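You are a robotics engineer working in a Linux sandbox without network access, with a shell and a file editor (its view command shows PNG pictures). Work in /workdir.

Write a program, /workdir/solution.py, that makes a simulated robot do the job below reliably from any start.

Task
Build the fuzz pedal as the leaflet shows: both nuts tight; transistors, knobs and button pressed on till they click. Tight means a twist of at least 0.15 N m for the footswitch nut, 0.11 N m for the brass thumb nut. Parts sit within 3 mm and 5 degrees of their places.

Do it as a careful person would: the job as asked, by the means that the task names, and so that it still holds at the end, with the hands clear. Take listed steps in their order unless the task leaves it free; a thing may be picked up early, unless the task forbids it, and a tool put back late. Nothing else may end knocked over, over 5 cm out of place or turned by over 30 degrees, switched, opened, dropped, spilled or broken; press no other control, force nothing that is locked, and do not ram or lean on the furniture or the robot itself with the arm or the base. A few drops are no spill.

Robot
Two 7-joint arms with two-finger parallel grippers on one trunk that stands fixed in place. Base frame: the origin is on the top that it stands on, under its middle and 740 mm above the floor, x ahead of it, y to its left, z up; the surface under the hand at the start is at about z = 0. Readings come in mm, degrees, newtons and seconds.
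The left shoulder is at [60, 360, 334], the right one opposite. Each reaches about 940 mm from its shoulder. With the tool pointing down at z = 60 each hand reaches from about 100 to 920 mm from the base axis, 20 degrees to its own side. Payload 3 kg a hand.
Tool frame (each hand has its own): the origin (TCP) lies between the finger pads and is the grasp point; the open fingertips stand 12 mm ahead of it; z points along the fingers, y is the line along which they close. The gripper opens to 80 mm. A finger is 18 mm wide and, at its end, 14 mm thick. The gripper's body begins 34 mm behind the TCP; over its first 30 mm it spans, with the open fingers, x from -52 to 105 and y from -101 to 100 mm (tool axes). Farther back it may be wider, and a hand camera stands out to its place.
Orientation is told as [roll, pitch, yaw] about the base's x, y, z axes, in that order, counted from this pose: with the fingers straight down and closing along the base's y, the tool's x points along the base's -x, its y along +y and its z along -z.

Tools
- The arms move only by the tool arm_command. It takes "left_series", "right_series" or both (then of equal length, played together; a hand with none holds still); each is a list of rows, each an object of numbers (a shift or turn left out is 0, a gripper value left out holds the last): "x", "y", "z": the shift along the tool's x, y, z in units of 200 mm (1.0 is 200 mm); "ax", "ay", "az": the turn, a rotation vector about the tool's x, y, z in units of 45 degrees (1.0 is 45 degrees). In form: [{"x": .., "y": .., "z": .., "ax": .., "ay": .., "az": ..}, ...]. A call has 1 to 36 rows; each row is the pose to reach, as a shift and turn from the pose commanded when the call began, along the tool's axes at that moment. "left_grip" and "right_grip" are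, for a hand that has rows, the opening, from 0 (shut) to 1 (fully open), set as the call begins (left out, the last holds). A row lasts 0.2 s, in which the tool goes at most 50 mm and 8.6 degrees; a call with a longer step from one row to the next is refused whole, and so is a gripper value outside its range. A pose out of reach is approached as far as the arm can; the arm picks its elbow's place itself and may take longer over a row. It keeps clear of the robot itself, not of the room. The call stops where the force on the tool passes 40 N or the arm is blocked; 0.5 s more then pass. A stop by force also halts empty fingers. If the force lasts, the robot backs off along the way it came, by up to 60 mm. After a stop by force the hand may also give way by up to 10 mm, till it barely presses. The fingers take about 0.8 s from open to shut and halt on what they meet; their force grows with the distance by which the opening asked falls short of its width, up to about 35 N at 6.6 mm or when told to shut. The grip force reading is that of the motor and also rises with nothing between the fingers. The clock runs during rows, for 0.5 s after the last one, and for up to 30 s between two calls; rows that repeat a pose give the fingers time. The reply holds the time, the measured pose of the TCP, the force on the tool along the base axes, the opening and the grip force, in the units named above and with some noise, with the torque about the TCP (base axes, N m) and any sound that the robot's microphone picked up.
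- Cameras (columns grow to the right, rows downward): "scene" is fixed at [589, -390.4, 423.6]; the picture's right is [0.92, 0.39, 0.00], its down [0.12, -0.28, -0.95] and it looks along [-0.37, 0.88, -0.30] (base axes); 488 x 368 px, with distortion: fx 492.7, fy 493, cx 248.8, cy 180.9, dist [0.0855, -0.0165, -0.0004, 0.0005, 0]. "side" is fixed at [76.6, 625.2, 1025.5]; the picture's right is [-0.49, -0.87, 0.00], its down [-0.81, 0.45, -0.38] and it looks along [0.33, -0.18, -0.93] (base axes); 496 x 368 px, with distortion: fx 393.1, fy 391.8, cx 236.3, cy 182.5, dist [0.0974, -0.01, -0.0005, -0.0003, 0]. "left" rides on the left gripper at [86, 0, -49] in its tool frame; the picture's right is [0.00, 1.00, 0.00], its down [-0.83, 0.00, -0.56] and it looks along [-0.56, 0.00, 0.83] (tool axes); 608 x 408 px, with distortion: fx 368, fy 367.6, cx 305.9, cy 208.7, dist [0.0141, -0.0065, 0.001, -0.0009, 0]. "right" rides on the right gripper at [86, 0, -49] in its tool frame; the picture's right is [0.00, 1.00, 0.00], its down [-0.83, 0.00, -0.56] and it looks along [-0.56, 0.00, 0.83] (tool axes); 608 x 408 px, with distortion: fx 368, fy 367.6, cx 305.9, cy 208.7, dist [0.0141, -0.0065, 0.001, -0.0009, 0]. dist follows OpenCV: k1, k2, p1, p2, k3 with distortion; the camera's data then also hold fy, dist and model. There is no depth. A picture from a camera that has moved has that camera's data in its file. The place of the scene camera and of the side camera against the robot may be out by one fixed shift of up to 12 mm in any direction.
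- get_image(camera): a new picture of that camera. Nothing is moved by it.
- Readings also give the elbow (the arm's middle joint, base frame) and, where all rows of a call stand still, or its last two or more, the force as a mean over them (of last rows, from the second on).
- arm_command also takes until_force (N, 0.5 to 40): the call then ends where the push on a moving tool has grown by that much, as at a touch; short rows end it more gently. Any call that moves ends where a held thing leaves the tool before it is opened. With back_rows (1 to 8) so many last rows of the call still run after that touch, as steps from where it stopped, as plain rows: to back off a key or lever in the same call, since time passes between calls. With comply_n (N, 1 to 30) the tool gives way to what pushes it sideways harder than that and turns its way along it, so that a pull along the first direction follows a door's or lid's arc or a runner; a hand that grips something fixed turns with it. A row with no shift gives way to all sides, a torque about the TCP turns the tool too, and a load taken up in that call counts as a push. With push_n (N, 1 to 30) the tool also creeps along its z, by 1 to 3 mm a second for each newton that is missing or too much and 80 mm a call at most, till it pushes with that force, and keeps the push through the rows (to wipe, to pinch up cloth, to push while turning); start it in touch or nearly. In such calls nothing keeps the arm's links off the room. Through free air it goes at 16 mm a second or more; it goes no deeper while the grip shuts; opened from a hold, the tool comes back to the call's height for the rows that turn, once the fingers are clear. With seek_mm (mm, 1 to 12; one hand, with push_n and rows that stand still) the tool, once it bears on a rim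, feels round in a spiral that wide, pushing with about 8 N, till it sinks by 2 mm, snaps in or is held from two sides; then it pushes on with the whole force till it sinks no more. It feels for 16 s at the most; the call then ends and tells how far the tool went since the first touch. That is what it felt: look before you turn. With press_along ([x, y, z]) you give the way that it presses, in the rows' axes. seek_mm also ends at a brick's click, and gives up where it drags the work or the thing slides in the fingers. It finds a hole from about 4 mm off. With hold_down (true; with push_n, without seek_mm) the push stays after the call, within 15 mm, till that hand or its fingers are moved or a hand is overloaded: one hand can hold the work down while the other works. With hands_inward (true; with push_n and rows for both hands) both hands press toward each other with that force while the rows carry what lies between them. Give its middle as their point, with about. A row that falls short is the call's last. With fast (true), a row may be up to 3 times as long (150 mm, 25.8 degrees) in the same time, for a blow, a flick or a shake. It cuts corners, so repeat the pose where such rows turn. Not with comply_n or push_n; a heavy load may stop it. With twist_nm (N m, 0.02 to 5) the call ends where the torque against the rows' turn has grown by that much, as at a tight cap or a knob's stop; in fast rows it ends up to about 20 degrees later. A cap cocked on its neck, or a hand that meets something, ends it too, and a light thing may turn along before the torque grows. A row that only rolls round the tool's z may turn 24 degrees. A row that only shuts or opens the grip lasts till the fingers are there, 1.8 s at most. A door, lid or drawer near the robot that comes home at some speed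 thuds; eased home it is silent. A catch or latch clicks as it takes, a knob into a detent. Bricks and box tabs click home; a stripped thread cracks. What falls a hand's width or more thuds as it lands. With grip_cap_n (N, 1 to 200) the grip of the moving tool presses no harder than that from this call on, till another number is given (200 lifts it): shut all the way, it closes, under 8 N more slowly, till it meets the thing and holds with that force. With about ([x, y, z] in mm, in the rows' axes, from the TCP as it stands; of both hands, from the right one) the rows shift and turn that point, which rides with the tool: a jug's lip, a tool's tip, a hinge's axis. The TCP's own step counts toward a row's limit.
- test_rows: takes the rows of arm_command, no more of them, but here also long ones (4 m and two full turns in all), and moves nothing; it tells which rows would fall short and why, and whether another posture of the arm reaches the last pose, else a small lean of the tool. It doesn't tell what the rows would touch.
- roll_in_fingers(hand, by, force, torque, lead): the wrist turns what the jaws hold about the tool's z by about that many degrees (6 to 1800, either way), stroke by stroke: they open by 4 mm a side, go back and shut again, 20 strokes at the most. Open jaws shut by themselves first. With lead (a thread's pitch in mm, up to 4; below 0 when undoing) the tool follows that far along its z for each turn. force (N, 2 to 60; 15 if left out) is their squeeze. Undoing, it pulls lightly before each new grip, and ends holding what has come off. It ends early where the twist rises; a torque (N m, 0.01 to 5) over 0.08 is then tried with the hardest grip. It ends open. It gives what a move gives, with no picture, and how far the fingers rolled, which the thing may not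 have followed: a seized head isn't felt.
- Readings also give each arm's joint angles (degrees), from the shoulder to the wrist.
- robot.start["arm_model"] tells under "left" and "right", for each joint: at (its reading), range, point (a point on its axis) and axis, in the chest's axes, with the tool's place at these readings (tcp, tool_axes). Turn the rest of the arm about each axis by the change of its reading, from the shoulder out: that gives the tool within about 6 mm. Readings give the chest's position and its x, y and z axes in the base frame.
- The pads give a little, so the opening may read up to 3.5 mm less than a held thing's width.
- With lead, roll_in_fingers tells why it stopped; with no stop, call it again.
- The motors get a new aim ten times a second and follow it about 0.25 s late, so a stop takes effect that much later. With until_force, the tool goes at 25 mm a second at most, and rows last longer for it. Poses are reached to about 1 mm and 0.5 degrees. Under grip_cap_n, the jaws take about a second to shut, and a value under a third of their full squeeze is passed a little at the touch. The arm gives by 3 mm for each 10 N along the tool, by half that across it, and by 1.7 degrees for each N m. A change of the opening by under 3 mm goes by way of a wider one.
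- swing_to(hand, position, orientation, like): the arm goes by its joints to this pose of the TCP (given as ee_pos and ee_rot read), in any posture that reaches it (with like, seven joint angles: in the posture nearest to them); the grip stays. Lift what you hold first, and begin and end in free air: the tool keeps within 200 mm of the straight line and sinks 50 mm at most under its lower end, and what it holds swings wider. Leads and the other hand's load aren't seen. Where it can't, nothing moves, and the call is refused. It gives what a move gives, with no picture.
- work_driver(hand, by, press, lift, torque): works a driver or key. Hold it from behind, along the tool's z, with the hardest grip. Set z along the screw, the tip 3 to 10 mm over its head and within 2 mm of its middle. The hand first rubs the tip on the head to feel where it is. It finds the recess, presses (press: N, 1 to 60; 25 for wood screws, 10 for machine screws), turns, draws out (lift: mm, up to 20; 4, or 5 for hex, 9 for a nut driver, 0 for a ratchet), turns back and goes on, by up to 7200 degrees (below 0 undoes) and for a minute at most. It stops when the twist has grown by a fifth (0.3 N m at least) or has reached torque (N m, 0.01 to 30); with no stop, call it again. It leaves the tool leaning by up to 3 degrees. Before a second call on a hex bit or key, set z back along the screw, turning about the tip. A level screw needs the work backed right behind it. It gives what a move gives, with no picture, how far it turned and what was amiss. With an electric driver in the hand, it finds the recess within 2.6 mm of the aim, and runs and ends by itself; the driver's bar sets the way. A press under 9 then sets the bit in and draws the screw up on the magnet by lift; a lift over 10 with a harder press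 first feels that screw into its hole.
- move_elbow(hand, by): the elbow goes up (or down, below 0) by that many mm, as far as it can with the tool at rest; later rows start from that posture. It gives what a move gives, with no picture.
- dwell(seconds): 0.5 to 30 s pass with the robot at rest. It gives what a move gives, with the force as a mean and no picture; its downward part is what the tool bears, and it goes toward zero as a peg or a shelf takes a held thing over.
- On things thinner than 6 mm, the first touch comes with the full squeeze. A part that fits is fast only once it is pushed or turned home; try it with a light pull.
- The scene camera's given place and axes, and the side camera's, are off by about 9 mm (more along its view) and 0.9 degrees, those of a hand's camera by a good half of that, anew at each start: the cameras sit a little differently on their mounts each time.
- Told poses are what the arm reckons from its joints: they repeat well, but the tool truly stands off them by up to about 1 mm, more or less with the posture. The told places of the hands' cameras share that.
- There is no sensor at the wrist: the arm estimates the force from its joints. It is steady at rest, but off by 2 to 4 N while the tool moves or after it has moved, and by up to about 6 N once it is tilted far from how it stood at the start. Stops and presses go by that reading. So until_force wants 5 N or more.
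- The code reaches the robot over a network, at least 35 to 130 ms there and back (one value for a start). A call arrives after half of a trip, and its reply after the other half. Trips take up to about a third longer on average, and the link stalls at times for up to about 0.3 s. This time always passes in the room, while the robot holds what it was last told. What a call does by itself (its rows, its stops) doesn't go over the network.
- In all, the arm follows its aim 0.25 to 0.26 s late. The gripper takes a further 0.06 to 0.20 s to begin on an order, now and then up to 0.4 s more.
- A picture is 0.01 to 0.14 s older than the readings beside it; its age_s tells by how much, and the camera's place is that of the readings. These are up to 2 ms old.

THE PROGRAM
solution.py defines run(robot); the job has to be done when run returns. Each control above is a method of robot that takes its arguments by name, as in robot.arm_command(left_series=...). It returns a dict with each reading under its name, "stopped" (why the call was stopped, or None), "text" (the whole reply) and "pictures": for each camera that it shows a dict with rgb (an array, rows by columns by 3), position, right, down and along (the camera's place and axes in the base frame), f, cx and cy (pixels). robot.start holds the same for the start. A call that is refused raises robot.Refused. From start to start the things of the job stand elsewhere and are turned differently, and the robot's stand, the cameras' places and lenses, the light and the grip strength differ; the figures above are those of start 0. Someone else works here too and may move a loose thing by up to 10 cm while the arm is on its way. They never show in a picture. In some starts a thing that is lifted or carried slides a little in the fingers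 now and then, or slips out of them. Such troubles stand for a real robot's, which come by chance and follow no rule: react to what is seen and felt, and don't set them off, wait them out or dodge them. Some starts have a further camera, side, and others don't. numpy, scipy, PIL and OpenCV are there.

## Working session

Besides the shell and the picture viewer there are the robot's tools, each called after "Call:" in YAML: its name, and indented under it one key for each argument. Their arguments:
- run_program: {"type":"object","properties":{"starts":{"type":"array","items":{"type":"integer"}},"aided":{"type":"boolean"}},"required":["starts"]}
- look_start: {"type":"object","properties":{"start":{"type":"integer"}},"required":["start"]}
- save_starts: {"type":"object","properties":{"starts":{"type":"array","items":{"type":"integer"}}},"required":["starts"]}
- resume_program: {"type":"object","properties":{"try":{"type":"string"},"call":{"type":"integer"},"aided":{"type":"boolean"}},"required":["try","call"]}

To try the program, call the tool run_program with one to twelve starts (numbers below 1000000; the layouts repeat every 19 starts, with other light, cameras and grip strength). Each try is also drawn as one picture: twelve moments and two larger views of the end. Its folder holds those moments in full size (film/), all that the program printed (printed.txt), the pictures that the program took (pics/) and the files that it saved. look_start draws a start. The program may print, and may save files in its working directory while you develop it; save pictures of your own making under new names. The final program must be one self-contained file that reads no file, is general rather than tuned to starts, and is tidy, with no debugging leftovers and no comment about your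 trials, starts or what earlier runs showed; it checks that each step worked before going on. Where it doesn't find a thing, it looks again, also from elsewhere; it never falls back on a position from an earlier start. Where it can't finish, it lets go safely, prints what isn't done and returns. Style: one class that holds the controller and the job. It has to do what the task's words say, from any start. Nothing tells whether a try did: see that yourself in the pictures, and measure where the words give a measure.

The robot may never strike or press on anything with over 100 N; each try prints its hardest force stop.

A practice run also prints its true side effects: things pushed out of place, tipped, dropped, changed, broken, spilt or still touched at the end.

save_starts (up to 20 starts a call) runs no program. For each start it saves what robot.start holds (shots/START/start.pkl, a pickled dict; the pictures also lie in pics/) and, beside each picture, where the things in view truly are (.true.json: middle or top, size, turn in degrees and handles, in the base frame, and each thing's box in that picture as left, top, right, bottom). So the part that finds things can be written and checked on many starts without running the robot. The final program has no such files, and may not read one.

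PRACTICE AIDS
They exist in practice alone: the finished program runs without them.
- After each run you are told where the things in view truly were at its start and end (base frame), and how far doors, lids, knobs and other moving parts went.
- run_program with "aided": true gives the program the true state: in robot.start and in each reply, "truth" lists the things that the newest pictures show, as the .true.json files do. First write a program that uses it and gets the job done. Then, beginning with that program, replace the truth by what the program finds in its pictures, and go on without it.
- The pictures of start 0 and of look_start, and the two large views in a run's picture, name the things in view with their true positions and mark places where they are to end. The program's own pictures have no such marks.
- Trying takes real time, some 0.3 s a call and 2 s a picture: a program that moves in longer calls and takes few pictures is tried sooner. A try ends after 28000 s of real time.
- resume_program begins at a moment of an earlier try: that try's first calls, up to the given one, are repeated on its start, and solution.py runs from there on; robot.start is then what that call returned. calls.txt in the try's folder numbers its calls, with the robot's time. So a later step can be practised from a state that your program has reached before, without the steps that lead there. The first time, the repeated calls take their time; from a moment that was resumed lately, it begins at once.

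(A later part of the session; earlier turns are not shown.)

```bash
cd /workdir && wc final/*.py && cat final/00_head.py final/20_arm.py
```

```text
   316   2576  15926 final/00_head.py
   427   2932  23868 final/20_arm.py
   311   2299  18359 final/30_see.py
   461   3447  27485 final/40_find.py
   394   2642  22992 final/50_handle.py
   314   1718  15212 final/60_job.py
  2223  15614 123842 total
"""Build the fuzz pedal as its leaflet shows.

The hand cameras find the parts by their colours and measure them by fitting their edges. Each step of the leaflet
is then planned, done by feel and checked. What goes wrong is a setback, after which the step starts afresh.

Lengths are in mm, and poses are 4 x 4 matrices in the base frame. A part's frame has its origin under its middle,
z up and x towards the end of the pedal that carries the tall stud.
"""
import heapq
from functools import cache
from itertools import islice
from types import SimpleNamespace

import cv2
import numpy as np
from numpy.linalg import inv as inverse
from scipy.spatial.transform import Rotation

BOTH = (1, -1)
HANDS = ('left', 'right')
FIXED = (0, 0, 0, 0, 0, 0)
DOWN = np.diag([-1.0, 1.0, -1.0, 1.0])


# -------------------------------------------------------------------- geometry

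def box(x, y, size_x, size_y, low, high):
    return ('box', x, y, size_x / 2, size_y / 2, low, high)


def cylinder(x, y, diameter, low, high, top_diameter=None):
    return ('cylinder', x, y, diameter / 2, (top_diameter or diameter) / 2, low, high)


def rim(x, y, diameter, height):
    return ('rim', x, y, diameter / 2, diameter / 2, height, height)


def frame(x=0.0, y=0.0, z=0.0, yaw=0.0, pitch=0.0, roll=0.0):
    pose = np.eye(4)
    pose[:3, :3] = Rotation.from_euler('xyz', [roll, pitch, yaw], degrees=True).as_matrix()
    pose[:3, 3] = x, y, z
    return pose


def nudge(vector):
    """The pose made of a shift and a rotation vector in degrees."""
    pose = np.eye(4)
    pose[:3, :3] = cv2.Rodrigues(np.radians(np.array(vector[3:], float)))[0]
    pose[:3, 3] = vector[:3]
    return pose


def offset(start, end):
    """Shift and rotation vector (degrees) from one pose to another, along the first one's axes."""
    change = inverse(start) @ end
    return np.r_[change[:3, 3], Rotation.from_matrix(change[:3, :3]).as_rotvec(degrees=True)]


def carry(pose, points):
    """Points given in the frame of one pose, or of each of several, as they lie in the outer frame."""
    moved = points @ np.swapaxes(pose[..., :3, :3], -1, -2)
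    return moved + (pose[:3, 3] if pose.ndim == 2 else pose[:, None, :3, 3])


def above(pose, rise):
    """The tool pose drawn back along the fingers till it is so much higher."""
    pose = np.array(pose)
    pose[..., :3, 3] += pose[..., :3, 2] * rise / np.minimum(pose[..., 2:3, 2], -0.5)
    return pose


def turned(pose, axis, angle):
    """The pose turned about an upright axis through a point."""
    return frame(*axis, angle) @ frame(*-axis) @ pose


def heading(pose):
    return np.degrees(np.arctan2(pose[1, 0], pose[0, 0]))


def length(vectors):
    return np.sqrt((np.asarray(vectors) ** 2).sum(-1))


def solid(*gaps):
    """Signed distance from a box, given the distances from its faces."""
    gaps = np.array(gaps)
    return np.sqrt((np.maximum(gaps, 0) ** 2).sum(0)) + np.minimum(gaps.max(0), 0)


def attitude(pose):
    """1 for a part that stands, 0 for one that lies on its side, -1 for one that stands on its head."""
    return int(round(pose[2, 2]))


def resting(kind, up):
    """A part's pose in some attitude, from the point under its middle; one that lies has its top towards x."""
    _, _, _, radius, _, _, height = SHAPES[kind][0]
    dome = 2 if kind == 'button' else 0
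    return {1: np.eye(4), 0: frame(-height / 2, 0, radius, pitch=90), -1: frame(z=height + dome, roll=180)}[up]


def model(kind, pose):
    """A stand-in for a thing of some kind at a pose."""
    return SimpleNamespace(kind=kind, pose=pose)


def among(thing, things):
    return any(thing is other for other in things)


def by_cost(choices):
    return sorted(choices, key=lambda choice: choice.cost)


# -------------------------------------------------------------------- the robot and the room

# The arm's links as (offset along x, twist about x, offset along z).
LINKS = [(0, 0, 0), (0, -90, 0), (0, 90, 316), (82.5, 90, 0), (-82.5, -90, 384), (0, 90, 0), (88, 90, 0)]
WRIST_TO_TCP = 207
PARKED = np.radians([0, -30, 0, -105, 0, 90, 0])
# Balls that cover the arm, as (link, x, y, z, radius); link 7 is the hand.
BALLS = np.array(
    [(0, 0, y, z, r) for y, z, r in ((-75, 0, 60), (-30, -50, 60), (0, -120, 60), (0, -180, 60))]
    + [(1, 0, y, z, r) for y, z, r in ((0, 75, 60), (-55, 35, 60), (-120, 0, 60), (-175, 0, 60))]
    + [(2, 0, 0, -85, 58), (2, 45, 30, -40, 56), (2, 82, 58, 0, 58)]
    + [(3, 0, 0, 56, 58), (3, -45, 45, 30, 56), (3, -82, 95, 0, 60)]
    + [(4, 0, 0, -220, 60), (4, 0, 45, -170, 50), (4, 0, 82, -120, 36), (4, 0, 92, -65, 40), (4, 0, 75, 0, 56)]
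    + [(5, 0, 0, 5, 54), (5, 85, 32, 0, 52), (5, 88, -15, 0, 48), (6, 0, 0, 75, 48)]
    + [(7, 0, y, z, r) for y in (-74, -38, 0, 38, 74) for z, r in ((-62, 30), (-95, 33))]
    + [(7, 0, 64, -122, 30), (7, 0, -64, -122, 30), (7, -28, 0, -62, 30), (7, -28, 0, -92, 30)]
    + [(7, 93, 0, -72, 25), (7, 50, 0, -100, 20), (7, 0, 0, -8, 20)], float)
INNER_BALLS, OUTER_BALLS, MOVING_BALLS = slice(0, 9), slice(18, None), slice(4, None)
HAND_CORNERS = np.array([(-52, y, z) for y in (-22, 0, 22) for z in (-46, -100)] + [(93.5, 0, -48), (112, 0, -80)]
                        + [(x, y, -38) for x in (-28, 28) for y in range(-100, 101, 25)])
# Points of the hand, and how far the robot keeps each from the axis of an arm's column.
KEEP_OFF = np.array([(x, y * side, z, r) for side in BOTH for x, y, z, r in (
    (0, 78, -49, 122), (-2, 82, -96, 118), (106, 9, -70, 103), (-47, 14, -49, 103), (9, 0, -126, 154), (0, 15, 0, 85))])

# The hands keep this far from the wall and the leaflet (x, y) only until the cameras have measured both.
CLOSEST_WALL = 530.0
CLOSEST_LEAFLET = (450, 600)
WALL_GAP = 12  # between the table's edge and the wall
WORK_WIDTH = 720  # of the table beside the wall; a guitar lies beyond it
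GUITAR_HEIGHT = 36
LEAFLET_LEAN = np.radians(27)
LEAFLET_HALF_WIDTH = 210
LEAFLET_HEIGHT = 268

# -------------------------------------------------------------------- the parts

SHAPES = {
    'base': [box(0, 0, 180, 64, 2.5, 6), box(-62, 0, 27.8, 27.8, 6, 24.7), box(-62, 0, 21.6, 21.6, 24.7, 24.7),
             cylinder(-14, 0, 6, 6, 43), cylinder(70, 0, 6, 6, 55.8)]
    + [cylinder(x, 20 * side, 5, 6, 26) for x in (-4, 64) for side in BOTH]
    + [box(30 + 26.6 * end, 0, 2.8, 33.6, 6, 13.7) for end in BOTH]
    + [box(30 + 20.1 * end, 15.4 * side, 15.8, 2.8, 6, 13.7) for end in BOTH for side in BOTH],
    'battery': [box(0, 0, 48.5, 26.5, 0, 17.5)],
    'board': [box(0, 0, 103, 46, 0, 1.65), rim(-41.5, 0, 7.8, 1.65), rim(42.5, 0, 7.8, 1.65)]
    + [piece for side in BOTH for piece in (
        cylinder(-17.5, 13.5 * side, 16, 1.65, 6.1), rim(-17.5, 13.5 * side, 10.45, 6.1),
        cylinder(10.5, 14.5 * side, 15.8, 1.65, 18.15), cylinder(10.5, 14.5 * side, 6, 18.15, 34.8))],
    'transistor': [cylinder(0, 0, 9.5, 0, 14.3)],
    'spacer': [cylinder(0, 0, 13, 0, 16.4), rim(0, 0, 7, 16.4), rim(0, 0, 7, -0.1)],
    'footswitch': [box(0, 0, 19.6, 19.6, 0, 27), cylinder(0, 0, 11.2, 27, 40), cylinder(0, 0, 7.7, 40, 49)],
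    'cover': [box(0, 0, 172, 56, 0, 43), rim(-62, 0, 13.4, 43), rim(70, 0, 7.5, 43),
              rim(38, 14.5, 8.75, 43), rim(38, -14.5, 8.75, 43)],
    'thumb nut': [cylinder(0, 0, 15.6, 0, 10), rim(0, 0, 6.7, 10), rim(0, 0, 6.7, -0.1)],
    'footswitch nut': [cylinder(0, 0, 23.2, 0, 8.4), rim(0, 0, 12.6, 8.4), rim(0, 0, 12.6, -0.1)],
    'knob': [cylinder(0, 0, 17, 0, 14.5, 15), rim(0, 0, 11.3, 14.6), rim(0, 0, 6.8, -0.1)],
    'button': [cylinder(0, 0, 22, 0, 10), rim(0, 0, 8.5, -0.1)],
    'guitar knob': [cylinder(0, 0, 23.5, 0, 15, 22), rim(0, 0, 17.2, 15.5)],
    'guitar switch tip': [cylinder(0, 0, 12, 0, 17.2, 6.4)],
}
LARGE = ('cover', 'board', 'base')
BLIND_HOLES = ('knob', 'button')
STRANGERS = ['guitar knob'] * 3 + ['guitar switch tip']
# The turns in which a part looks the same; a part that is not listed is round.
SYMMETRY = {'base': (0,), 'battery': (0,), 'board': (0,), 'cover': (0,), 'footswitch': (0, 90, 180, 270)}
ANY_TURN = tuple(range(0, 360, 15))

HUES = ('red', 'yellow', 'green', 'blue')
# The colours of each kind of thing and where they show; the first one is where the search for it starts.
PAINT = {
    'cover': [('yellow', rim(-42, 0, 8, 43)), ('yellow', box(0, 0, 164, 49, 43, 43)),
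              ('plain', box(0, 0, 220, 104, 22, 22))],
    'base': [('dark', rim(-62, 0, 8, 18)), ('dark', box(-62, 0, 24.5, 24.5, 24, 24)),
             ('dark', box(3.4, 0, 0.1, 30, 12, 12)), ('dark', box(56.6, 0, 0.1, 30, 12, 12)),
             ('not dark', box(-62, 0, 46, 54, 6, 6))],
    'board': [('green', rim(32, 0, 4, 1)), ('green', box(0, 0, 97, 40, 1, 1)), ('plain', box(0, 0, 115, 58, 0, 0)),
              ('light', rim(-17.5, 13.5, 13.2, 6)), ('light', rim(-17.5, -13.5, 13.2, 6))],
    'battery': [('green', rim(16, 0, 4, 17.5)), ('green', box(0, 0, 42, 22, 17.5, 17.5))],
    'footswitch': [('blue', rim(0, 0, 16, 14)), ('blue', box(0, 0, 17, 17, 26, 26))],
    'transistor': [('red', rim(0, 0, 4, 12))],
    'thumb nut': [('yellow', rim(0, 0, 12, 9))],
    'spacer': [('light', rim(0, 0, 10, 16.7))],
    'knob': [('light', rim(0, 0, 13.5, 14))],
    'footswitch nut': [('odd', rim(0, 0, 19, 9)), ('plain', rim(0, 0, 19, 9))],
    'button': [('dark', rim(0, 0, 17, 9)), ('dark', rim(0, 0, 7, 11))],
    'guitar knob': [('dark', rim(0, 0, 21.5, 12))],
    'guitar switch tip': [('light', rim(0, 0, 4, 14))],
}
# Further colours that show when a thing stands alone on the table.
PAINT_ALONE = {
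    'cover': [('dark', rim(-62, 0, 3, 43))],
    'base': [('plain', box(30, 0, 24, 14, 6, 6))],
    'board': [],
    'battery': [('plain', box(0, 0, 68, 46, 9, 9))],
    'footswitch': [('plain', rim(0, 0, 50, 14))],
    'transistor': [('plain', rim(0, 0, 24, 8))],
    'thumb nut': [('plain', rim(0, 0, 28, 5))],
    'spacer': [('not light', rim(0, 0, 2, 16.7)), ('not light', rim(0, 0, 24, 14))],
    'knob': [('not light', rim(0, 0, 28, 10)), ('not dark', rim(0, 0, 4, 14.7))],
    'footswitch nut': [('not light', rim(0, 0, 4, 9)), ('not odd', rim(0, 0, 42, 4))],
    'button': [('not dark', rim(0, 0, 38, 5))],
    'guitar knob': [('not dark', rim(0, 0, 9, 15)), ('not dark', rim(0, 0, 42, 7))],
    'guitar switch tip': [('not light', rim(0, 0, 20, 10))],
}
# Points that are white on the battery's label, and green when it lies the other way round.
LABEL = np.array([(x, y, 17.5) for x, y in ((-5.5, 5), (2.5, 8), (2.5, 2.3), (-1, 2.2), (-2.7, -5), (2, -6.7))])

# How a part is held: where (x, y), how far the fingertips stay over its foot, its width there, and the hand's turns.
HOLDS = {
    'base': [(-14, 0, 30, 6, ANY_TURN[::2])],
    'battery': [(0, 0, 4, 26.5, (0, 180))],
    'board': [(10.5, 0, 5, 44.8, (0, 180))],
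    'transistor': [(0, 0, 6.5, 9.6, (0,))],
    'spacer': [(0, 0, 5, 13, (0,))],
    'footswitch': [(0, 0, 10, 19.8, (0,))],
    'cover': [(-34, 0, 20, 56, (0,)), (34, 0, 20, 56, (180,))],
    'thumb nut': [(0, 0, 2.5, 16, (0,))],
    'footswitch nut': [(0, 0, 2.5, 24, (0,))],
    'knob': [(0, 0, 3, 16.5, (0,))],
    'button': [(0, 0, 2.5, 22, (0,))],
}
# Further holds that serve to fetch a part from a tight corner, but not to fit it.
SPARE_HOLDS = {
    'base': [(-62, 0, 10, 27.8, (0, 90, 180, 270)), (70, 0, 40, 6, ANY_TURN[::2])],
    'battery': [(0, 0, 4, 48, (90, 270)), (14, 0, 4, 26.5, (0, 180)), (-14, 0, 4, 26.5, (0, 180))],
    'board': [(10.5, 14.5 * side, 20, 6, ANY_TURN[::2]) for side in BOTH],
    'transistor': [(0, 0, 2, 9.6, (0,))],
    'spacer': [(0, 0, 2, 13, (0,))],
    'footswitch': [(0, 0, 28, 11.8, (0, 22, 45, 68))],
    'cover': [(x, 0, 20, 56, (0, 180)) for x in (0, 54, -54, 74, -74)],
}
STEM = (24, 11.2, 0)  # where along a lying footswitch its stem is held, its width, and the hand's turn
SKEWS = (0, 20, -20)  # by which the fingers may be off square to a lying part; it swings round as they close

# The leaflet's steps: the part, what it goes on, its seat there, how far over the seat it is still clear, and how.
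STEPS = [SimpleNamespace(kind=kind, host=host, seat=frame(*seat), entry=entry, way=way)
         for kind, host, seat, entry, way in (
             ('battery', 'base', (30, 0, 6), 8, 'lay'),
             ('board', 'base', (27.5, 0, 26), 31, 'lay'),
             ('transistor', 'board', (-17.5, 13.5, 1.65), 4.5, 'press'),
             ('transistor', 'board', (-17.5, -13.5, 1.65), 4.5, 'press'),
             ('spacer', 'base', (-14, 0, 27.65), 16.5, 'lay'),
             ('spacer', 'base', (70, 0, 27.65), 29.5, 'lay'),
             ('footswitch', 'base', (-62, 0, 18), 7, 'lay'),
             ('cover', 'base', (0, 0, 6), 62, 'lay'),
             ('thumb nut', 'cover', (70, 0, 43), 8, 'screw'),
             ('footswitch nut', 'cover', (-62, 0, 43), 20, 'screw'),
             ('knob', 'cover', (38, 14.5, 45), 11, 'press'),
             ('knob', 'cover', (38, -14.5, 45), 11, 'press'),
             ('button', 'cover', (-62, 0, 54), 9, 'press'))]
TIGHT = {'thumb nut': 0.11, 'footswitch nut': 0.15}  # N m
NUT_HEIGHT = {'thumb nut': 11.0, 'footswitch nut': 9.0}
THREAD_PITCH = 1.0
THREAD_LENGTH = 5.5

# -------------------------------------------------------------------- ways of working

HOVER = 72  # how far over a grip the hand begins and ends its straight way
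TRAVEL_FLOOR = 74  # over all that stands on the table
RAKE = 75  # how far the cover is drawn out of a corner
# Leans of the hand, each with how far the part then stands ahead of the grasp point.
LEANS = [(0, 0), (-18, 0), (20, 0), (-34, 0), (40, 0), (-34, 4), (55, 4), (-34, 7), (55, 7), (58, 7), (55, 9), (62, 9)]
# Leans of the hand for taking a part that lies on its side and for standing it up; it rights itself by the rest.
TUMBLES = [(-34, 45), (45, -34)]
# Where a part is tried, from the middle of its seat, when it meets a rim.
PECKS = [(0, 0), (1, 0), (-1, 0), (0, 1), (0, -1), (1.4, 1), (-1.4, -1), (1.4, -1), (-1.4, 1), (2.2, 0), (-2.2, 0)]
# How far over its seat a part may have been left, for each way of fitting it.
SEAT_RISES = {'lay': (0,), 'press': (1, 4), 'screw': (1, 4, 7)}
SEARCH_TURNS = {**dict.fromkeys(SYMMETRY, (-6, -3, 0, 3, 6)), 'footswitch': range(-42, 45, 7)}
# Views that calibrate a camera: the hand's turn and lean, and where the target lies in the camera's frame.
CALIBRATION_VIEWS = [(0, 0, (-70, -20, 200)), (0, 0, (70, -20, 200)), (60, 30, (0, 0, 200)), (120, 0, (0, -55, 170)),
                     (180, 25, (-70, -20, 210)), (180, 25, (70, -20, 210)), (240, 0, (0, 25, 220)),
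                     (300, 30, (0, -45, 190))]
DEPTH_ERRORS = (-24, -16, -8, 0, 8, 16, 24)  # of a camera that is not yet calibrated
TIGHTENING_STROKES = 42
TWIST_ERROR = 0.25  # N m by which the twist may be misread
ATTEMPTS = 30  # at one step
< truncated lines 301-478 >
...s[:, limb]), balls[:, limb, 2] - 25) - radius[limb]).min(1)
        unfolded = np.degrees(postures[:, 3] - 0.3 * postures[:, 4]) + 179
        gap = np.min([gap, self.wall - 60 - balls[:, 0, 1], 5 + 6 * unfolded], 0)
        others = self.balls(other, other.parked if beside is None else beside)
        for mine, theirs, sizes in ((OUTER_BALLS, balls[:, INNER_BALLS], radius[INNER_BALLS] + 8),
                                    (MOVING_BALLS, others, radius + 5)):
            own = balls[:, mine]
            square = (own ** 2).sum(2)[:, :, None] + (theirs ** 2).sum(2)[:, None] - 2 * own @ theirs.transpose(0, 2, 1)
            gap = np.minimum(gap, (np.sqrt(square.clip(0)) - radius[mine, None] - sizes).min((1, 2)))
        return np.minimum(gap, self.tool_gap(self.links(arm, postures)[:, 7], arm.load))

    def hand_gap(self, poses, opening, things):
        """For each tool pose, how near the hand is to the things; below zero if it meets the table or the guitar."""
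        poses, half = np.asarray(poses), opening / 2
        _, y, z = np.moveaxis(carry(poses, self.hand_corners(opening)), -1, 0)
        z[:, :-4] -= GUITAR_HEIGHT * (y[:, :-4] < self.wall - WORK_WIDTH - 10)
        gaps = np.where(z.min(1) > 0.8, 100.0, -1.0)
        for thing in things:
            near = (length(thing.pose[:3, 3] - poses[:, :3, 3]) < 300) & (gaps > 0)
            points = carry(thing.pose, self.cloud(thing.kind))
            x, y, z = np.moveaxis((points - poses[near, None, :3, 3]) @ poses[near, :3, :3], -1, 0)
            y = np.abs(y)
            finger = solid(np.abs(x) - 9, np.abs(y - half - 7) - 7, z - 12)
            knuckle = solid(np.abs(x) - 11, np.abs(y - half - 15) - 11, z + 10)
            palm = solid(np.abs(x) - 32, y - 102, z + 34)
            camera = solid(np.abs(x - 26) - 78, y - 22, z + 46)
            wrist = solid(np.hypot(x, y) - 58, z + 110)
            gaps[near] = np.minimum(gaps[near], np.min([finger, knuckle, palm, camera, wrist], (0, 2)))
        return gaps

    def lowest(self, arm, poses):
        """The height of the lowest point of the hand and its load, at one or more tool poses."""
        points = self.hand_corners(arm.gap)
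        if arm.load:
            points = np.vstack([points, carry(arm.load.grip, self.cloud(arm.load.kind, 25))])
        return carry(poses, points)[..., 2].min(-1)

    # ---------------------------------------------------------------- moving

    @staticmethod
    def note(reply, arm):
        roll, pitch, yaw = reply[arm.name + '_ee_rot']
        arm.pose = frame(*reply[arm.name + '_ee_pos'], yaw, pitch, roll) @ DOWN
        arm.q = np.radians(np.array(reply[arm.name + '_joint angles']) * arm.sign + arm.zero)
        arm.gap = reply[arm.name + '_finger_gap']

    def call(self, control, **arguments):
        reply = getattr(self.robot, control)(**arguments)
        for arm in self.arms:
            self.note(reply, arm)
        return reply

    def check_load(self, arm, reply):
        if arm.load and (arm.gap < arm.load.width - 3 or 'left the tool' in str(reply['stopped'])):
            thing, arm.load = arm.load, None
            self.lose(thing, arm.pose[:3, 3])
            raise RuntimeError(f'the {thing.kind} slipped out of the fingers')

    def foresee(self, arm, changes):
        """The postures that the arm picks for itself over rows of shifts and turns."""
        postures = [arm.q]
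        for change in changes:
            postures.append(self.follow(arm, postures[-1], arm.aim @ nudge(change))[0][0])
        return postures

    def send(self, arm, changes, opening=None, **options):
        """Play rows of shifts and turns, unless the arm would touch something; gives the robot's reply."""
        postures = self.foresee(arm, changes)
        gaps = self.arm_gap(arm, postures, self.other(arm).q)
        if gaps.min() < min(-10, gaps[0] - 3):
            arm.refused += postures
            raise RuntimeError('the arm has no room for a move')
        options[arm.name + '_series'] = [dict(zip(('x', 'y', 'z', 'ax', 'ay', 'az'), row.tolist()))
                                         for row in np.array(changes) / np.repeat([200, 45], 3)]
        if opening is not None:
            options[arm.name + '_grip'] = float(np.clip(opening / 80, 0, 1))
        reply = self.call('arm_command', **options)
        arm.aim = arm.pose if reply['stopped'] or 'out of reach' in reply['text'] else arm.aim @ nudge(changes[-1])
        self.check_load(arm, reply)
        if reply['stopped'] and not options.keys() & {'until_force', 'twist_nm'}:
            raise RuntimeError('the hand was stopped on its way')
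        return reply

    def move(self, arm, *poses, step=35.0, opening=None, **options):
        """Take the tool straight to one pose after the other, in shorter rows where the joints would swing far."""
        for fineness in (1, 2, 4):
            rows = [np.zeros(6)]
            for pose in poses:
                leg = offset(arm.aim, pose) - rows[-1]
                count = fineness * np.ceil(max(length(leg[:3]) / step, length(leg[3:]) / 7))
                rows += list(rows[-1] + np.linspace(0, 1, int(np.clip(count, 1, 36 // len(poses))) + 1)[1:, None] * leg)
            if np.abs(np.diff(self.foresee(arm, rows), axis=0)).max() < 0.25:
                break
        return self.send(arm, rows[1:], opening, **options)

    def lift(self, arm, rise=HOVER):
        """Draw the hand back along the fingers; where the arm lacks the room, the rest is left to its next swing."""
        poses = [above(arm.aim, share) for share in np.linspace(0, rise, 7)]
        postures = self.foresee(arm, [offset(arm.aim, pose) for pose in poses[1:]])
        gaps = np.minimum.accumulate(self.arm_gap(arm, postures, self.other(arm).q))
        self.move(arm, poses[np.flatnonzero(gaps >= min(-7, gaps[0] - 1))[-1]])

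    def set_fingers(self, arm, opening):
        self.send(arm, [FIXED], opening)

    def roll(self, arm, angle, opening=None, push=0.0, step=23.0, **options):
        """Set the fingers, then roll the tool about its own axis, pushed so much farther along it."""
        angles = np.linspace(0, angle, int(abs(angle) / step) + 2)
        rows = [FIXED] + [(0, 0, push * (1 + abs(turn) / 600), 0, 0, turn) for turn in angles]
        return self.send(arm, rows, opening, **options)

    def settle(self, arm, pose):
        """Go to a pose in free air and take out what the arm is then still off by."""
        self.move(arm, pose)
        for _ in range(2):
            error = offset(arm.pose, pose)
            if length(error[:2]) < 0.6 and abs(error[2]) < 1.5 and length(error[3:]) < 0.5:
                break
            self.move(arm, arm.aim @ nudge(error))

    @staticmethod
    def allowed(arm, postures):
        """Which postures are not like one that the arm failed to take."""
        return np.all([np.abs(postures - old).max(1) > 0.35 for old in arm.refused] + [np.ones(len(postures))], 0)

    def floor(self):
        """The height that the hands keep over on their ways; it is raised while the cover stands on its end."""
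        return max([TRAVEL_FLOOR] + [2 * thing.pose[2, 3] + 10 for thing in self.known()
                                     if thing.kind == 'cover' and not attitude(thing.pose)])

    def travel_gap(self, arm, postures):
        heights = self.lowest(arm, self.links(arm, postures)[:, 7])
        return np.minimum(self.arm_gap(arm, postures, self.other(arm).q), heights - self.floor() + 20)

    def waypoints(self, arm, ends):
        """The two ends of a way, then postures in free air through which it may lead."""
        if arm.roadmap is None:
            random, side = np.random.default_rng(0), np.sign(arm.shoulder[1])
            poses = [frame(x, y * side, z, yaw) @ DOWN for x, y, z, yaw in
                     random.uniform([150, -100, 200, -180], [560, 480, 620, 180], (400, 4))]
            arm.roadmap = random.permutation(self.postures(arm, poses, 25)[0])[:900]
        nodes, tools = [arm.parked[None], arm.roadmap], self.links(arm, ends)[:, 7]
        for shift in ((0, 0, 30), (0, 0, 60), (0, 0, 130), (60, 0, 100), (-50, 0, 100), (60, -60, 100), (60, 60, 100)):
            lifted, reached = self.follow(arm, ends, frame(*shift) @ tools)
            nodes.append(lifted[reached])
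        nodes = np.vstack(nodes)
        return np.vstack([ends, nodes[(self.travel_gap(arm, nodes) > 25) & self.allowed(arm, nodes)]])

    def route(self, arm, goal):
        """Postures by which the arm can swing to the goal, clear of everything and with a load kept low, or None."""
        ends, weights = np.array([arm.q, goal]), np.array([1.5, 1.5, 1.5, 1.2, 1, 1, 0.5])
        nodes, margin = self.waypoints(arm, ends), min(20.0, self.travel_gap(arm, ends).min() - 2)
        remaining, heights = length((nodes - goal) * weights), self.links(arm, nodes)[:, 7, 2, 3]
        tolls = 0.3 + bool(arm.load) * (heights - heights[:2].max()).clip(0) / 100
        queue, parents = [(0.0, 0.0, 0, 0)], {}
        for _ in range(4000):
            if not queue:
                break
            _, cost, node, parent = heapq.heappop(queue)
            if node in parents:
                continue
            leg = np.linspace(nodes[parent], nodes[node], int(np.abs(nodes[node] - nodes[parent]).max() / 0.05) + 2)
            near = np.minimum(length(leg - ends[0]), length(leg - ends[1]))
            if node and (self.travel_gap(arm, leg) < np.minimum(20, margin + 30 * near)).any():
                continue
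            parents[node] = parent
            if node == 1:
                path = [1]
                while path[0]:
                    path.insert(0, parents[path[0]])
                return nodes[path]
            costs = cost + length((nodes - nodes[node]) * weights) + tolls
            for after in np.r_[1, np.argsort(costs + remaining)[:30], np.argsort(costs)[:30]]:
                heapq.heappush(queue, (costs[after] + 1.5 * remaining[after], costs[after], after, node))
        return None

    def swing(self, arm, start, end):
        """Swing along one leg of a route, in halves where need be; False if the arm did not get to its end."""
        def in_halves():
            middle = (start + end) / 2
            return np.abs(end - start).max() > 0.3 and self.swing(arm, start, middle) and self.swing(arm, middle, end)

        track = self.links(arm, np.linspace(start, end, 9))[:, 7]
        goal, points = track[-1], track[:, :3, 3]
        bow, dip = length(points - np.linspace(points[0], points[-1], 9)), points[[0, -1], 2].min() - points[:, 2]
        if bow.max() >= 120 or dip.max() >= 30:
            return in_halves()
        angles = Rotation.from_matrix((goal @ DOWN)[:3, :3]).as_euler('xyz', degrees=True)
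        try:
            reply = self.call('swing_to', hand=arm.name, position=points[-1].tolist(), orientation=angles.tolist(),
                              like=((np.degrees(end) - arm.zero) * arm.sign).tolist())
        except self.robot.Refused:
            return in_halves()
        there = not reply['stopped'] and length(offset(arm.pose, goal)[:3]) < 8
        arm.aim = goal if there else arm.pose
        self.check_load(arm, reply)
        return there

    def travel(self, arm, goal):
        """Park the other arm and swing to a posture; False if there is no way."""
        other = self.other(arm)
        if goal is not arm.parked and not self.idle(other) and not self.travel(other, other.parked):
            return False
        for _ in range(3):
            if np.abs(arm.q - goal).max() < 0.01:
                return True
            path = self.route(arm, goal)
            if path is None:
                break
            missed = next((end for start, end in zip(path, path[1:]) if not self.swing(arm, start, end)), None)
            if missed is None:
                return True
            if (missed == goal).all():
                break
            arm.refused.append(missed)
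        arm.refused.append(goal)
        return False

    def reach(self, arm, posture):
        if not self.travel(arm, posture):
            raise RuntimeError('the arm found no way')

    def options(self, arm, poses, rise=0.0, margin=5.0, start=None):
        """The best posture for each tool pose that the arm can take and also reach from `rise` above it.

        Gives (cost, index of the pose, posture above it), cheapest first. Postures like `start` are cheaper.
        """
        poses = np.reshape(poses, (-1, 4, 4))
        free = np.flatnonzero(self.tool_gap(poses) > margin) if len(poses) else []
        if not len(free):
            return []
        low, index = self.postures(arm, poses[free], 5 if len(free) < 40 else 10)
        if not len(low):
            return []
        index, slack = free[index], np.minimum(low - arm.low, arm.high - low)
        cost = (np.clip(0.45 - slack, 0, None) ** 2).sum(1) * 25 + 0.25 * (low[:, [2, 4]] ** 2).sum(1)
        cost += 8 * np.clip(low[:, 3] + 0.8, 0, None) + self.whim * self.random.random(len(poses))[index]
        cost += 0.12 * length(low - arm.q) if start is None else 0.6 * length((low - start) * (1, 1, 1, 1, 1, 1, 0.3))
        gap = np.concatenate([self.arm_gap(arm, low[first:first + 500]) for first in range(0, len(low), 500)])
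        cost += ((45 - gap).clip(0) / 20) ** 2 + ((15 - gap).clip(0) / 4) ** 2
        order = np.lexsort((cost, index))
        order = order[gap[order] > margin]
        order = order[np.arange(len(order)) - np.searchsorted(index[order], index[order]) < 8]  # eight for each pose
        high, index, cost = low[order], index[order], cost[order]
        if rise and len(order):
            for share in (0.5, 1):
                high, reached = self.follow(arm, high, above(poses[index], rise * share))
                cost = np.where(reached & (self.arm_gap(arm, high) > margin), cost, np.inf)
        cost += 3 * (np.abs(high - low[order]).max(1, initial=0) - 0.7).clip(0)
        best, usable = {}, np.flatnonzero(np.isfinite(cost) & self.allowed(arm, high))
        for i in usable[np.argsort(cost[usable])]:
            best.setdefault(index[i], (cost[i], index[i], high[i]))
        return list(best.values())

    def go(self, arm, poses):
        """Travel to the handiest of the tool poses; gives its number, or None."""
        for _, number, posture in self.options(arm, poses)[:3]:
            if self.travel(arm, posture):
                return number
        return None

    def roll_room(self, arm, posture, pose):
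        """How far the tool can roll back and forth at a pose near a posture, in degrees."""
        room = []
        for way in (-10, 10):
            turn, now = 0, posture
            while abs(turn) < 140:
                now, reached = self.follow(arm, now, pose @ frame(yaw=turn + way))
                if not reached[0] or abs(now[0, 6]) > 2.6 or self.arm_gap(arm, now)[0] < 12:
                    break
                turn += way
            room.append(turn)
        return room
```

```bash
cd /workdir && cat final/30_see.py
```

```text
    # ---------------------------------------------------------------- seeing

    @staticmethod
    def camera_pose(picture):
        pose = frame(*picture['position'])
        pose[:3, :3] = Rotation.from_matrix(np.c_[picture['right'], picture['down'], picture['along']]).as_matrix()
        return pose

    @staticmethod
    def make_view(arm, picture):
        """A picture together with the tool's pose and with the screens, fingers and load, that stand in it."""
        rgb = cv2.GaussianBlur(np.asarray(picture['rgb'], np.float32), (0, 0), 0.6)
        fingers = [box(0, side * (arm.gap / 2 + 8), 20, 17, -40, 13) for side in BOTH]
        screens = [(fingers, np.eye(4))] + ([(SHAPES[arm.load.kind], arm.load.grip)] if arm.load else [])
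        return SimpleNamespace(
            arm=arm, tool=arm.pose, rgb=rgb, screens=screens, load=arm.load, lines=None, tints=None,
            focal=np.array([picture['f'], picture.get('fy', picture['f'])]),
            centre=np.array([picture['cx'], picture['cy']]), bend=picture.get('dist', np.zeros(5)))

    def look(self, arm):
        return self.make_view(arm, self.robot.get_image(camera=arm.name)['pictures'][arm.name])

    def blank(self, arm):
        """A view that serves only to work out what the camera would see from some tool pose."""
        return self.make_view(arm, self.robot.start['pictures'][arm.name])

    @staticmethod
    def camera(view):
        return view.tool @ view.arm.camera

    def project(self, view, points, into=None):
        """The pixels of points given in the base frame, or in a frame whose pose in the camera's is `into`."""
        local = carry(inverse(self.camera(view)) if into is None else into, points)
        depth = np.maximum(local[..., 2], 1)
        x, y = local[..., 0] / depth, local[..., 1] / depth
        square = np.minimum(x * x + y * y, 2)
        k1, k2, p1, p2 = view.bend[:4]
        scale = 1 + square * (k1 + k2 * square) + 2 * (p2 * x + p1 * y)
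        return np.stack([(x * scale + p2 * square) * view.focal[0] + view.centre[0],
                         (y * scale + p1 * square) * view.focal[1] + view.centre[1]], -1)

    @staticmethod
    def framed(view, pixels, border=5):
        down, across = (np.array(view.rgb.shape[:2]) - 1) / 2
        return (np.abs(pixels[..., 0] - across) < across - border) & (np.abs(pixels[..., 1] - down) < down - border)

    @staticmethod
    def stroke(start, end, step):
        """Points along a straight edge, each with its direction."""
        span = np.subtract(end, start)
        size = length(span)
        count = int(np.ceil(size / step / (1 + size / 80)))
        shares = (np.arange(count) + 0.5) / max(count, 1)
        return np.r_[start, span / max(size, 1e-6)] + np.r_[span, 0, 0, 0] * shares[:, None]

    def edges(self, solids, step):
        """Points on the edges of the solids, each with its direction."""
        key, found = (*solids, step), []
        if key not in self.known_edges:
            for form, x, y, a, b, low, high in solids:
                if form == 'box':
                    ring = [(x - a, y - b), (x + a, y - b), (x + a, y + b), (x - a, y + b)]
                    for corner, before in zip(ring, ring[-1:] + ring):
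                        found.append(self.stroke((*corner, low), (*corner, high), step))
                        found += [self.stroke((*corner, z), (*before, z), step) for z in {low, high}]
                else:
                    turn = np.linspace(0, 2 * np.pi, max(12, int(2 * np.pi * a / step)), endpoint=False)
                    c, s = np.cos(turn), np.sin(turn)
                    found += [np.c_[x + r * c, y + r * s, z + 0 * c, -s, c, 0 * c] for z, r in {(low, a), (high, b)}]
            self.known_edges[key] = np.vstack(found)
        return self.known_edges[key]

    def flanks(self, solids, eye, step):
        """Points on the sides of the cylinders as they are seen from the eye, each with its direction."""
        found = [np.zeros((0, 6))]
        for _, x, y, a, b, low, high in (each for each in solids if each[0] == 'cylinder'):
            toward = np.arctan2(eye[1] - y, eye[0] - x)
            aside = np.arccos(a / max(a, np.hypot(eye[0] - x, eye[1] - y)))
            for angle in (toward - aside, toward + aside):
                c, s = np.cos(angle), np.sin(angle)
                found.append(self.stroke((x + a * c, y + a * s, low), (x + b * c, y + b * s, high), step))
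        return np.vstack(found)

    @staticmethod
    def hidden(points, eye, solids, grow=-0.1):
        """Which points have one of the solids between them and the eye."""
        rays = eye - points
        rays[np.abs(rays) < 1e-9] = 1e-9
        covered = np.zeros(len(points), bool)
        for form, x, y, a, b, low, high in solids:
            if low == high:
                continue
            if form == 'cylinder':
                a = b = min(a, b)
            one = (np.array([x - a - grow, y - b - grow, low - 0.01]) - points) / rays
            two = (np.array([x + a + grow, y + b + grow, high + grow]) - points) / rays
            enter, leave = np.minimum(one, two), np.maximum(one, two)
            if form == 'cylinder':
                off = points[:, :2] - (x, y)
                square, mixed = (rays[:, :2] ** 2).sum(1), (off * rays[:, :2]).sum(1)
                root = np.sqrt(np.maximum(mixed ** 2 - square * ((off ** 2).sum(1) - (a + grow) ** 2), 0))
                enter[:, :2], leave[:, :2] = ((-mixed - root) / square)[:, None], ((root - mixed) / square)[:, None]
            covered |= np.maximum(enter.max(1), 0) < np.minimum(leave.min(1), 1)
        return covered

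    @staticmethod
    def round_off(points, directions, eye, radius=2.0):
        """The battery's edge points moved onto the outline of its rounded edges, and which ones lie on it."""
        half = np.abs(points).max(0) / (1, 1, 2)
        points = points - (0, 0, half[2])
        core = points.clip(radius - half, half - radius)
        normals = np.cross(directions, eye - core - (0, 0, half[2]))
        normals *= np.sign((normals * (points - core)).sum(1, keepdims=True)) / length(normals)[:, None]
        seen = (normals * (points - core) >= 0).all(1) & ((points == core).sum(1) == 1)
        return core + radius * normals + (0, 0, half[2]), seen

    def in_sight(self, view, points, thing=None):
        """Which points, of a thing or not, are in the picture and not behind the fingers or another thing."""
        eye, seen = self.camera(view)[:3, 3], self.framed(view, self.project(view, points))
        in_hand = view.screens[:1] if thing and thing is view.load else view.screens
        screens = [(solids, view.tool @ pose) for solids, pose in in_hand]
        screens += [(SHAPES[other.kind], other.pose) for other in self.known(thing)
                    if len(points) and length(other.pose[:3, 3] - points).min() < 160]
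        for solids, pose in screens:
            into = inverse(pose)
            seen &= ~self.hidden(carry(into, points), carry(into, eye), solids, 0.3)
        return seen

    def open_to(self, eye, spots):
        """Which spots on the table are not behind an arm's column, the mast or the leaflet."""
        shares = np.array([0.02, 0.06, 0.12, 0.2, 0.3, 0.45, 0.6, 0.8])
        rays = spots[:, None] + shares[:, None] * (eye - spots)[:, None]
        gaps = [length(rays[..., :2] - arm.shoulder[:2]) - 70 for arm in self.arms]
        return np.min(gaps + [self.room_gap(rays)], (0, 2)) > 0

    def outline(self, view, thing, pose=None, step=1.2):
        """The thing's edge points that show in the picture: in its own frame, as pixels, and their normals."""
        pose, solids = thing.pose if pose is None else pose, SHAPES[thing.kind]
        eye = (inverse(pose) @ self.camera(view))[:3, 3]
        points, directions = np.hsplit(np.vstack([self.edges(solids, step), self.flanks(solids, eye, step)]), 2)
        if thing.kind == 'battery':
            points, seen = self.round_off(points, directions, eye)
        else:
            seen = ~self.hidden(points, eye, solids)
        seen &= self.in_sight(view, carry(pose, points), thing)
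        pixels = self.project(view, carry(pose, points[seen]))
        along = self.project(view, carry(pose, points[seen] + 0.05 * directions[seen])) - pixels
        return points[seen], pixels, along[:, ::-1] * (-1, 1) / (length(along)[:, None] + 1e-9)

    @staticmethod
    def nearest_edges(view, pixels, normals, reach):
        """How far along its normal each pixel is from an edge in the picture, and how clear that edge is."""
        steps = np.arange(-reach - 1, reach + 1.01, 0.5)
        lines = pixels[:, None] + steps[:, None] * normals[:, None]
        colours = cv2.remap(view.rgb, lines.astype(np.float32), None, cv2.INTER_LINEAR)
        slope = length(colours[:, 2:] - colours[:, :-2])
        contrast = slope / (colours[:, 1:-1].mean(2) + 25)
        peaks = (slope[:, 1:-1] >= slope[:, :-2]) & (slope[:, 1:-1] > slope[:, 2:])
        merit = peaks * np.minimum(contrast[:, 1:-1], 0.3) * np.exp(-1.5 * (steps[2:-2] / reach) ** 2)
        rows, best = np.arange(len(pixels)), merit.argmax(1) + 1
        before, peak, after = slope[rows, best - 1], slope[rows, best], slope[rows, best + 1]
        misses = steps[best + 1] + 0.25 * (before - after) / np.minimum(before - 2 * peak + after, -1e-6)
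        return misses, np.clip((contrast[rows, best] - 0.03) / 0.1, 0, 1) * peaks.any(1)

    def misfit(self, view, thing, reach, guide=None):
        """For each edge point: how its pixel moves with the thing and with the camera, its miss, and its weight."""
        points, pixels, normals = self.outline(view, thing)
        if len(points) < 4:
            return None
        into = inverse(self.camera(view)) @ thing.pose
        local = carry(into, points)
        pull = np.c_[normals, -(normals * local[:, :2]).sum(1) / local[:, 2]] * view.focal[0] / local[:, 2:]
        own = pull @ into[:3, :3]
        if guide is None:
            misses, clear = self.nearest_edges(view, pixels, normals, reach)
        else:
            misses, clear = ((self.project(view, points, guide) - pixels) * normals).sum(1), np.ones(len(points))
        by_thing = np.c_[own, np.radians(np.cross(points, own))]
        by_camera = -np.c_[pull, np.radians(np.cross(local, pull))]
        return by_thing, by_camera, misses, clear

    def fit(self, things, views, spread, camera_spread=FIXED, reaches=(4, 2.5, 1.5, 1.5), guides=None):
        """Shift the things, and the camera on its mount, till their edges lie on those of the pictures.

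        The spreads say how far each may be off along and about its axes. Guides, poses of the things as the
        camera saw them, stand in for the pictures. Gives the share of edge points that were found, and their number.
        """
        arm = views[0].arm
        guides = guides or {(number, id(view)): None for number in range(len(things)) for view in views}
        stiffness = 2 / (np.r_[np.tile(spread, len(things)), camera_spread] + 1e-4) ** 2
        total = np.zeros(len(stiffness))
        for reach in reaches:
            blocks = []
            for number, thing in enumerate(things):
                for view in (view for view in views if (number, id(view)) in guides):
                    if found := self.misfit(view, thing, reach, guides[number, id(view)]):
                        rates = np.zeros((len(found[0]), len(total)))
                        rates[:, 6 * number:6 * number + 6], rates[:, -6:], misses, clear = found
                        blocks.append((rates, misses, clear))
            if not blocks:
                return 0.0, 0
            rates, misses, clear = map(np.concatenate, zip(*blocks))
            change = np.zeros(len(total))
            for _ in range(8):
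                weighted = rates.T * (clear / (1 + ((misses - rates @ change) / (reach / 3.5)) ** 2) ** 2)
                change = np.linalg.solve(weighted @ rates + np.diag(stiffness), weighted @ misses - stiffness * total)
            total += change
            for thing, own in zip(things, change.reshape(-1, 6)):
                thing.pose = thing.pose @ nudge(own)
            arm.camera = arm.camera @ nudge(change[-6:])
        return np.mean(np.minimum(2 * clear, 1) * (np.abs(misses - rates @ change) < 0.9)), len(misses)

    @staticmethod
    def sliding(thing, across, up, turn):
        """The spread, along and about its own axes, of a thing that can only slide and turn on the table."""
        vertical = np.abs(thing.pose[2, :3])
        return np.r_[across + (up - across) * vertical, turn * vertical]

    @staticmethod
    def line_maps(view):
        """For two tolerances and eight normals, how clearly (0 to 255) such an edge is near each pixel."""
        if view.lines is None:
            level = cv2.blur(view.rgb.mean(2), (3, 3))[..., None] + 25
            across, down = (cv2.Sobel(view.rgb, -1, *order, scale=1 / 8) / level for order in ((1, 0), (0, 1)))
            maps = []
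            for angle in np.arange(8) * np.pi / 8:
                c, s = float(np.cos(angle)), float(np.sin(angle))
                normal, along = (np.sqrt(cv2.transform(slope * slope, np.ones((1, 3))))
                                 for slope in (across * c + down * s, down * c - across * s))
                merit = np.clip((normal - 1.3 * along - 0.015) * 2550, 0, 255).astype(np.uint8)
                maps.append([cv2.GaussianBlur(cv2.dilate(merit, np.ones((size, size))), (0, 0), 0.5 * size)
                             for size in (3, 6)])
            view.lines = np.swapaxes(maps, 0, 1)
        return view.lines

    def match(self, view, thing, pose, shifts=np.zeros((1, 3)), tolerance=0):
        """How well the thing's edges fit the picture at each shift from the pose."""
        points, _, normals = self.outline(view, thing, pose, 2.5)
        if len(points) < 8:
            return np.zeros(len(shifts))
        keep = slice(None, None, len(points) // 120 + 1)
        pixels = self.project(view, carry(pose, points[keep]) + shifts[:, None])
        turn = np.round(np.arctan2(normals[keep, 1], normals[keep, 0]) * 8 / np.pi).astype(int) % 8
        inside = self.framed(view, pixels, 1)
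        columns, rows = np.moveaxis(np.round(pixels).astype(int) * inside[..., None], -1, 0)
        return (self.line_maps(view)[tolerance][turn, rows, columns] * inside).mean(1) / 255

    def search(self, view, thing, radius, turns=None, depths=(0,)):
        """Put the thing where it fits the picture best, among shifts within the radius, turns and depths."""
        if turns is None:
            turns = SEARCH_TURNS.get(thing.kind, (0,)) if attitude(thing.pose) else range(-15, 16, 5)
        camera = self.camera(view)
        pixel = length((camera - thing.pose)[:3, 3]) / view.focal[0]
        tolerance = int(radius > 25 * pixel)
        steps = np.arange(0, radius, (2 * tolerance + 1.5) * pixel)
        steps = np.r_[-steps[:0:-1], steps]
        shifts = np.stack(np.meshgrid(steps, steps, 0), -1).reshape(-1, 3)
        shifts = shifts[length(shifts) <= radius]
        poses = [frame(*camera[:3, 2] * depth) @ turned(thing.pose, thing.pose[:3, 3], turn)
                 for turn in turns for depth in depths]
        scores = np.array([self.match(view, thing, pose, shifts, tolerance) for pose in poses])
        number, shift = np.unravel_index(scores.argmax(), scores.shape)
        thing.pose = frame(*shifts[shift]) @ poses[number]

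    def colours(self, view, points):
        """The picture's colours at the points, and which of the points are in it."""
        flat = points.reshape(-1, 3)
        pixels = self.project(view, flat)
        inside = self.framed(view, pixels, 1) & (carry(inverse(self.camera(view)), flat)[:, 2] > 20)
        columns, rows = np.round(pixels * inside[:, None]).astype(int).T
        return view.rgb[rows, columns].reshape(points.shape), inside.reshape(points.shape[:-1])

    @staticmethod
    def tints(view):
        """For each colour, how surely (0 to 255) each pixel has it, judged against the grey of the table."""
        def ramp(values, low, high):
            return np.clip((values - low) / (high - low), 0, 1)

        if view.tints is None:
            rgb = view.rgb + 4
            small = cv2.resize(view.rgb, None, fx=0.25, fy=0.25, interpolation=cv2.INTER_AREA).astype(np.uint8)
            around = cv2.resize(cv2.medianBlur(small, 21), rgb.shape[1::-1]).astype(np.float32) + 4
            cast = np.median(rgb[::8, ::8] / rgb[::8, ::8].mean(2, keepdims=True), (0, 1))
            red, green, blue = np.moveaxis(np.log(rgb / cast), -1, 0)
            ratio = np.log(rgb / around)
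            level = ratio.mean(2)
            tints = {'red': ramp(red - green, 0.25, 0.5) * ramp(green - blue, 0.45, 0.25),
                     'yellow': ramp(green - blue, 0.3, 0.6) * ramp(red - green, -0.05, 0.08),
                     'green': ramp(green - red, 0.035, 0.11) * ramp(green - blue, 0, 0.1),
                     'blue': ramp(blue - red, 0.3, 0.6) * ramp(blue - green, 0.1, 0.25),
                     'dark': ramp(level, -0.15, -0.5), 'light': ramp(level, 0.05, 0.25),
                     'odd': ramp(np.abs(level) + 2 * np.ptp(ratio, axis=2), 0.1, 0.35)}
            tints['light'] *= 1 - tints['yellow']
            tints.update({'not ' + name: 1 - values for name, values in tints.items()})
            tints['plain'] = 1 - np.max([tints[name] for name in HUES], 0)
            view.tints = {name: (255 * values).astype(np.uint8) for name, values in tints.items()}
        return view.tints

    def tinted(self, view, colour, points):
        """How surely (0 to 1) the picture has a colour at each of the points."""
        pixels = self.project(view, points)
        inside = self.framed(view, pixels, 1)
        columns, rows = np.moveaxis(np.round(pixels).astype(int) * inside[..., None], -1, 0)
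        return np.where(inside, self.tints(view)[colour][rows, columns] / 255, 0.5)

    def hue(self, view, thing):
        """How much of a thing shows its own colour, which a shadow of like outline does not; 1 if it is grey."""
        colour, points = PAINT[thing.kind][0][0], self.cloud(thing.kind, 8)
        inner = carry(thing.pose, 0.7 * points + 0.3 * points.mean(0))
        return self.tinted(view, colour, inner).mean() if colour in HUES else 1.0
```

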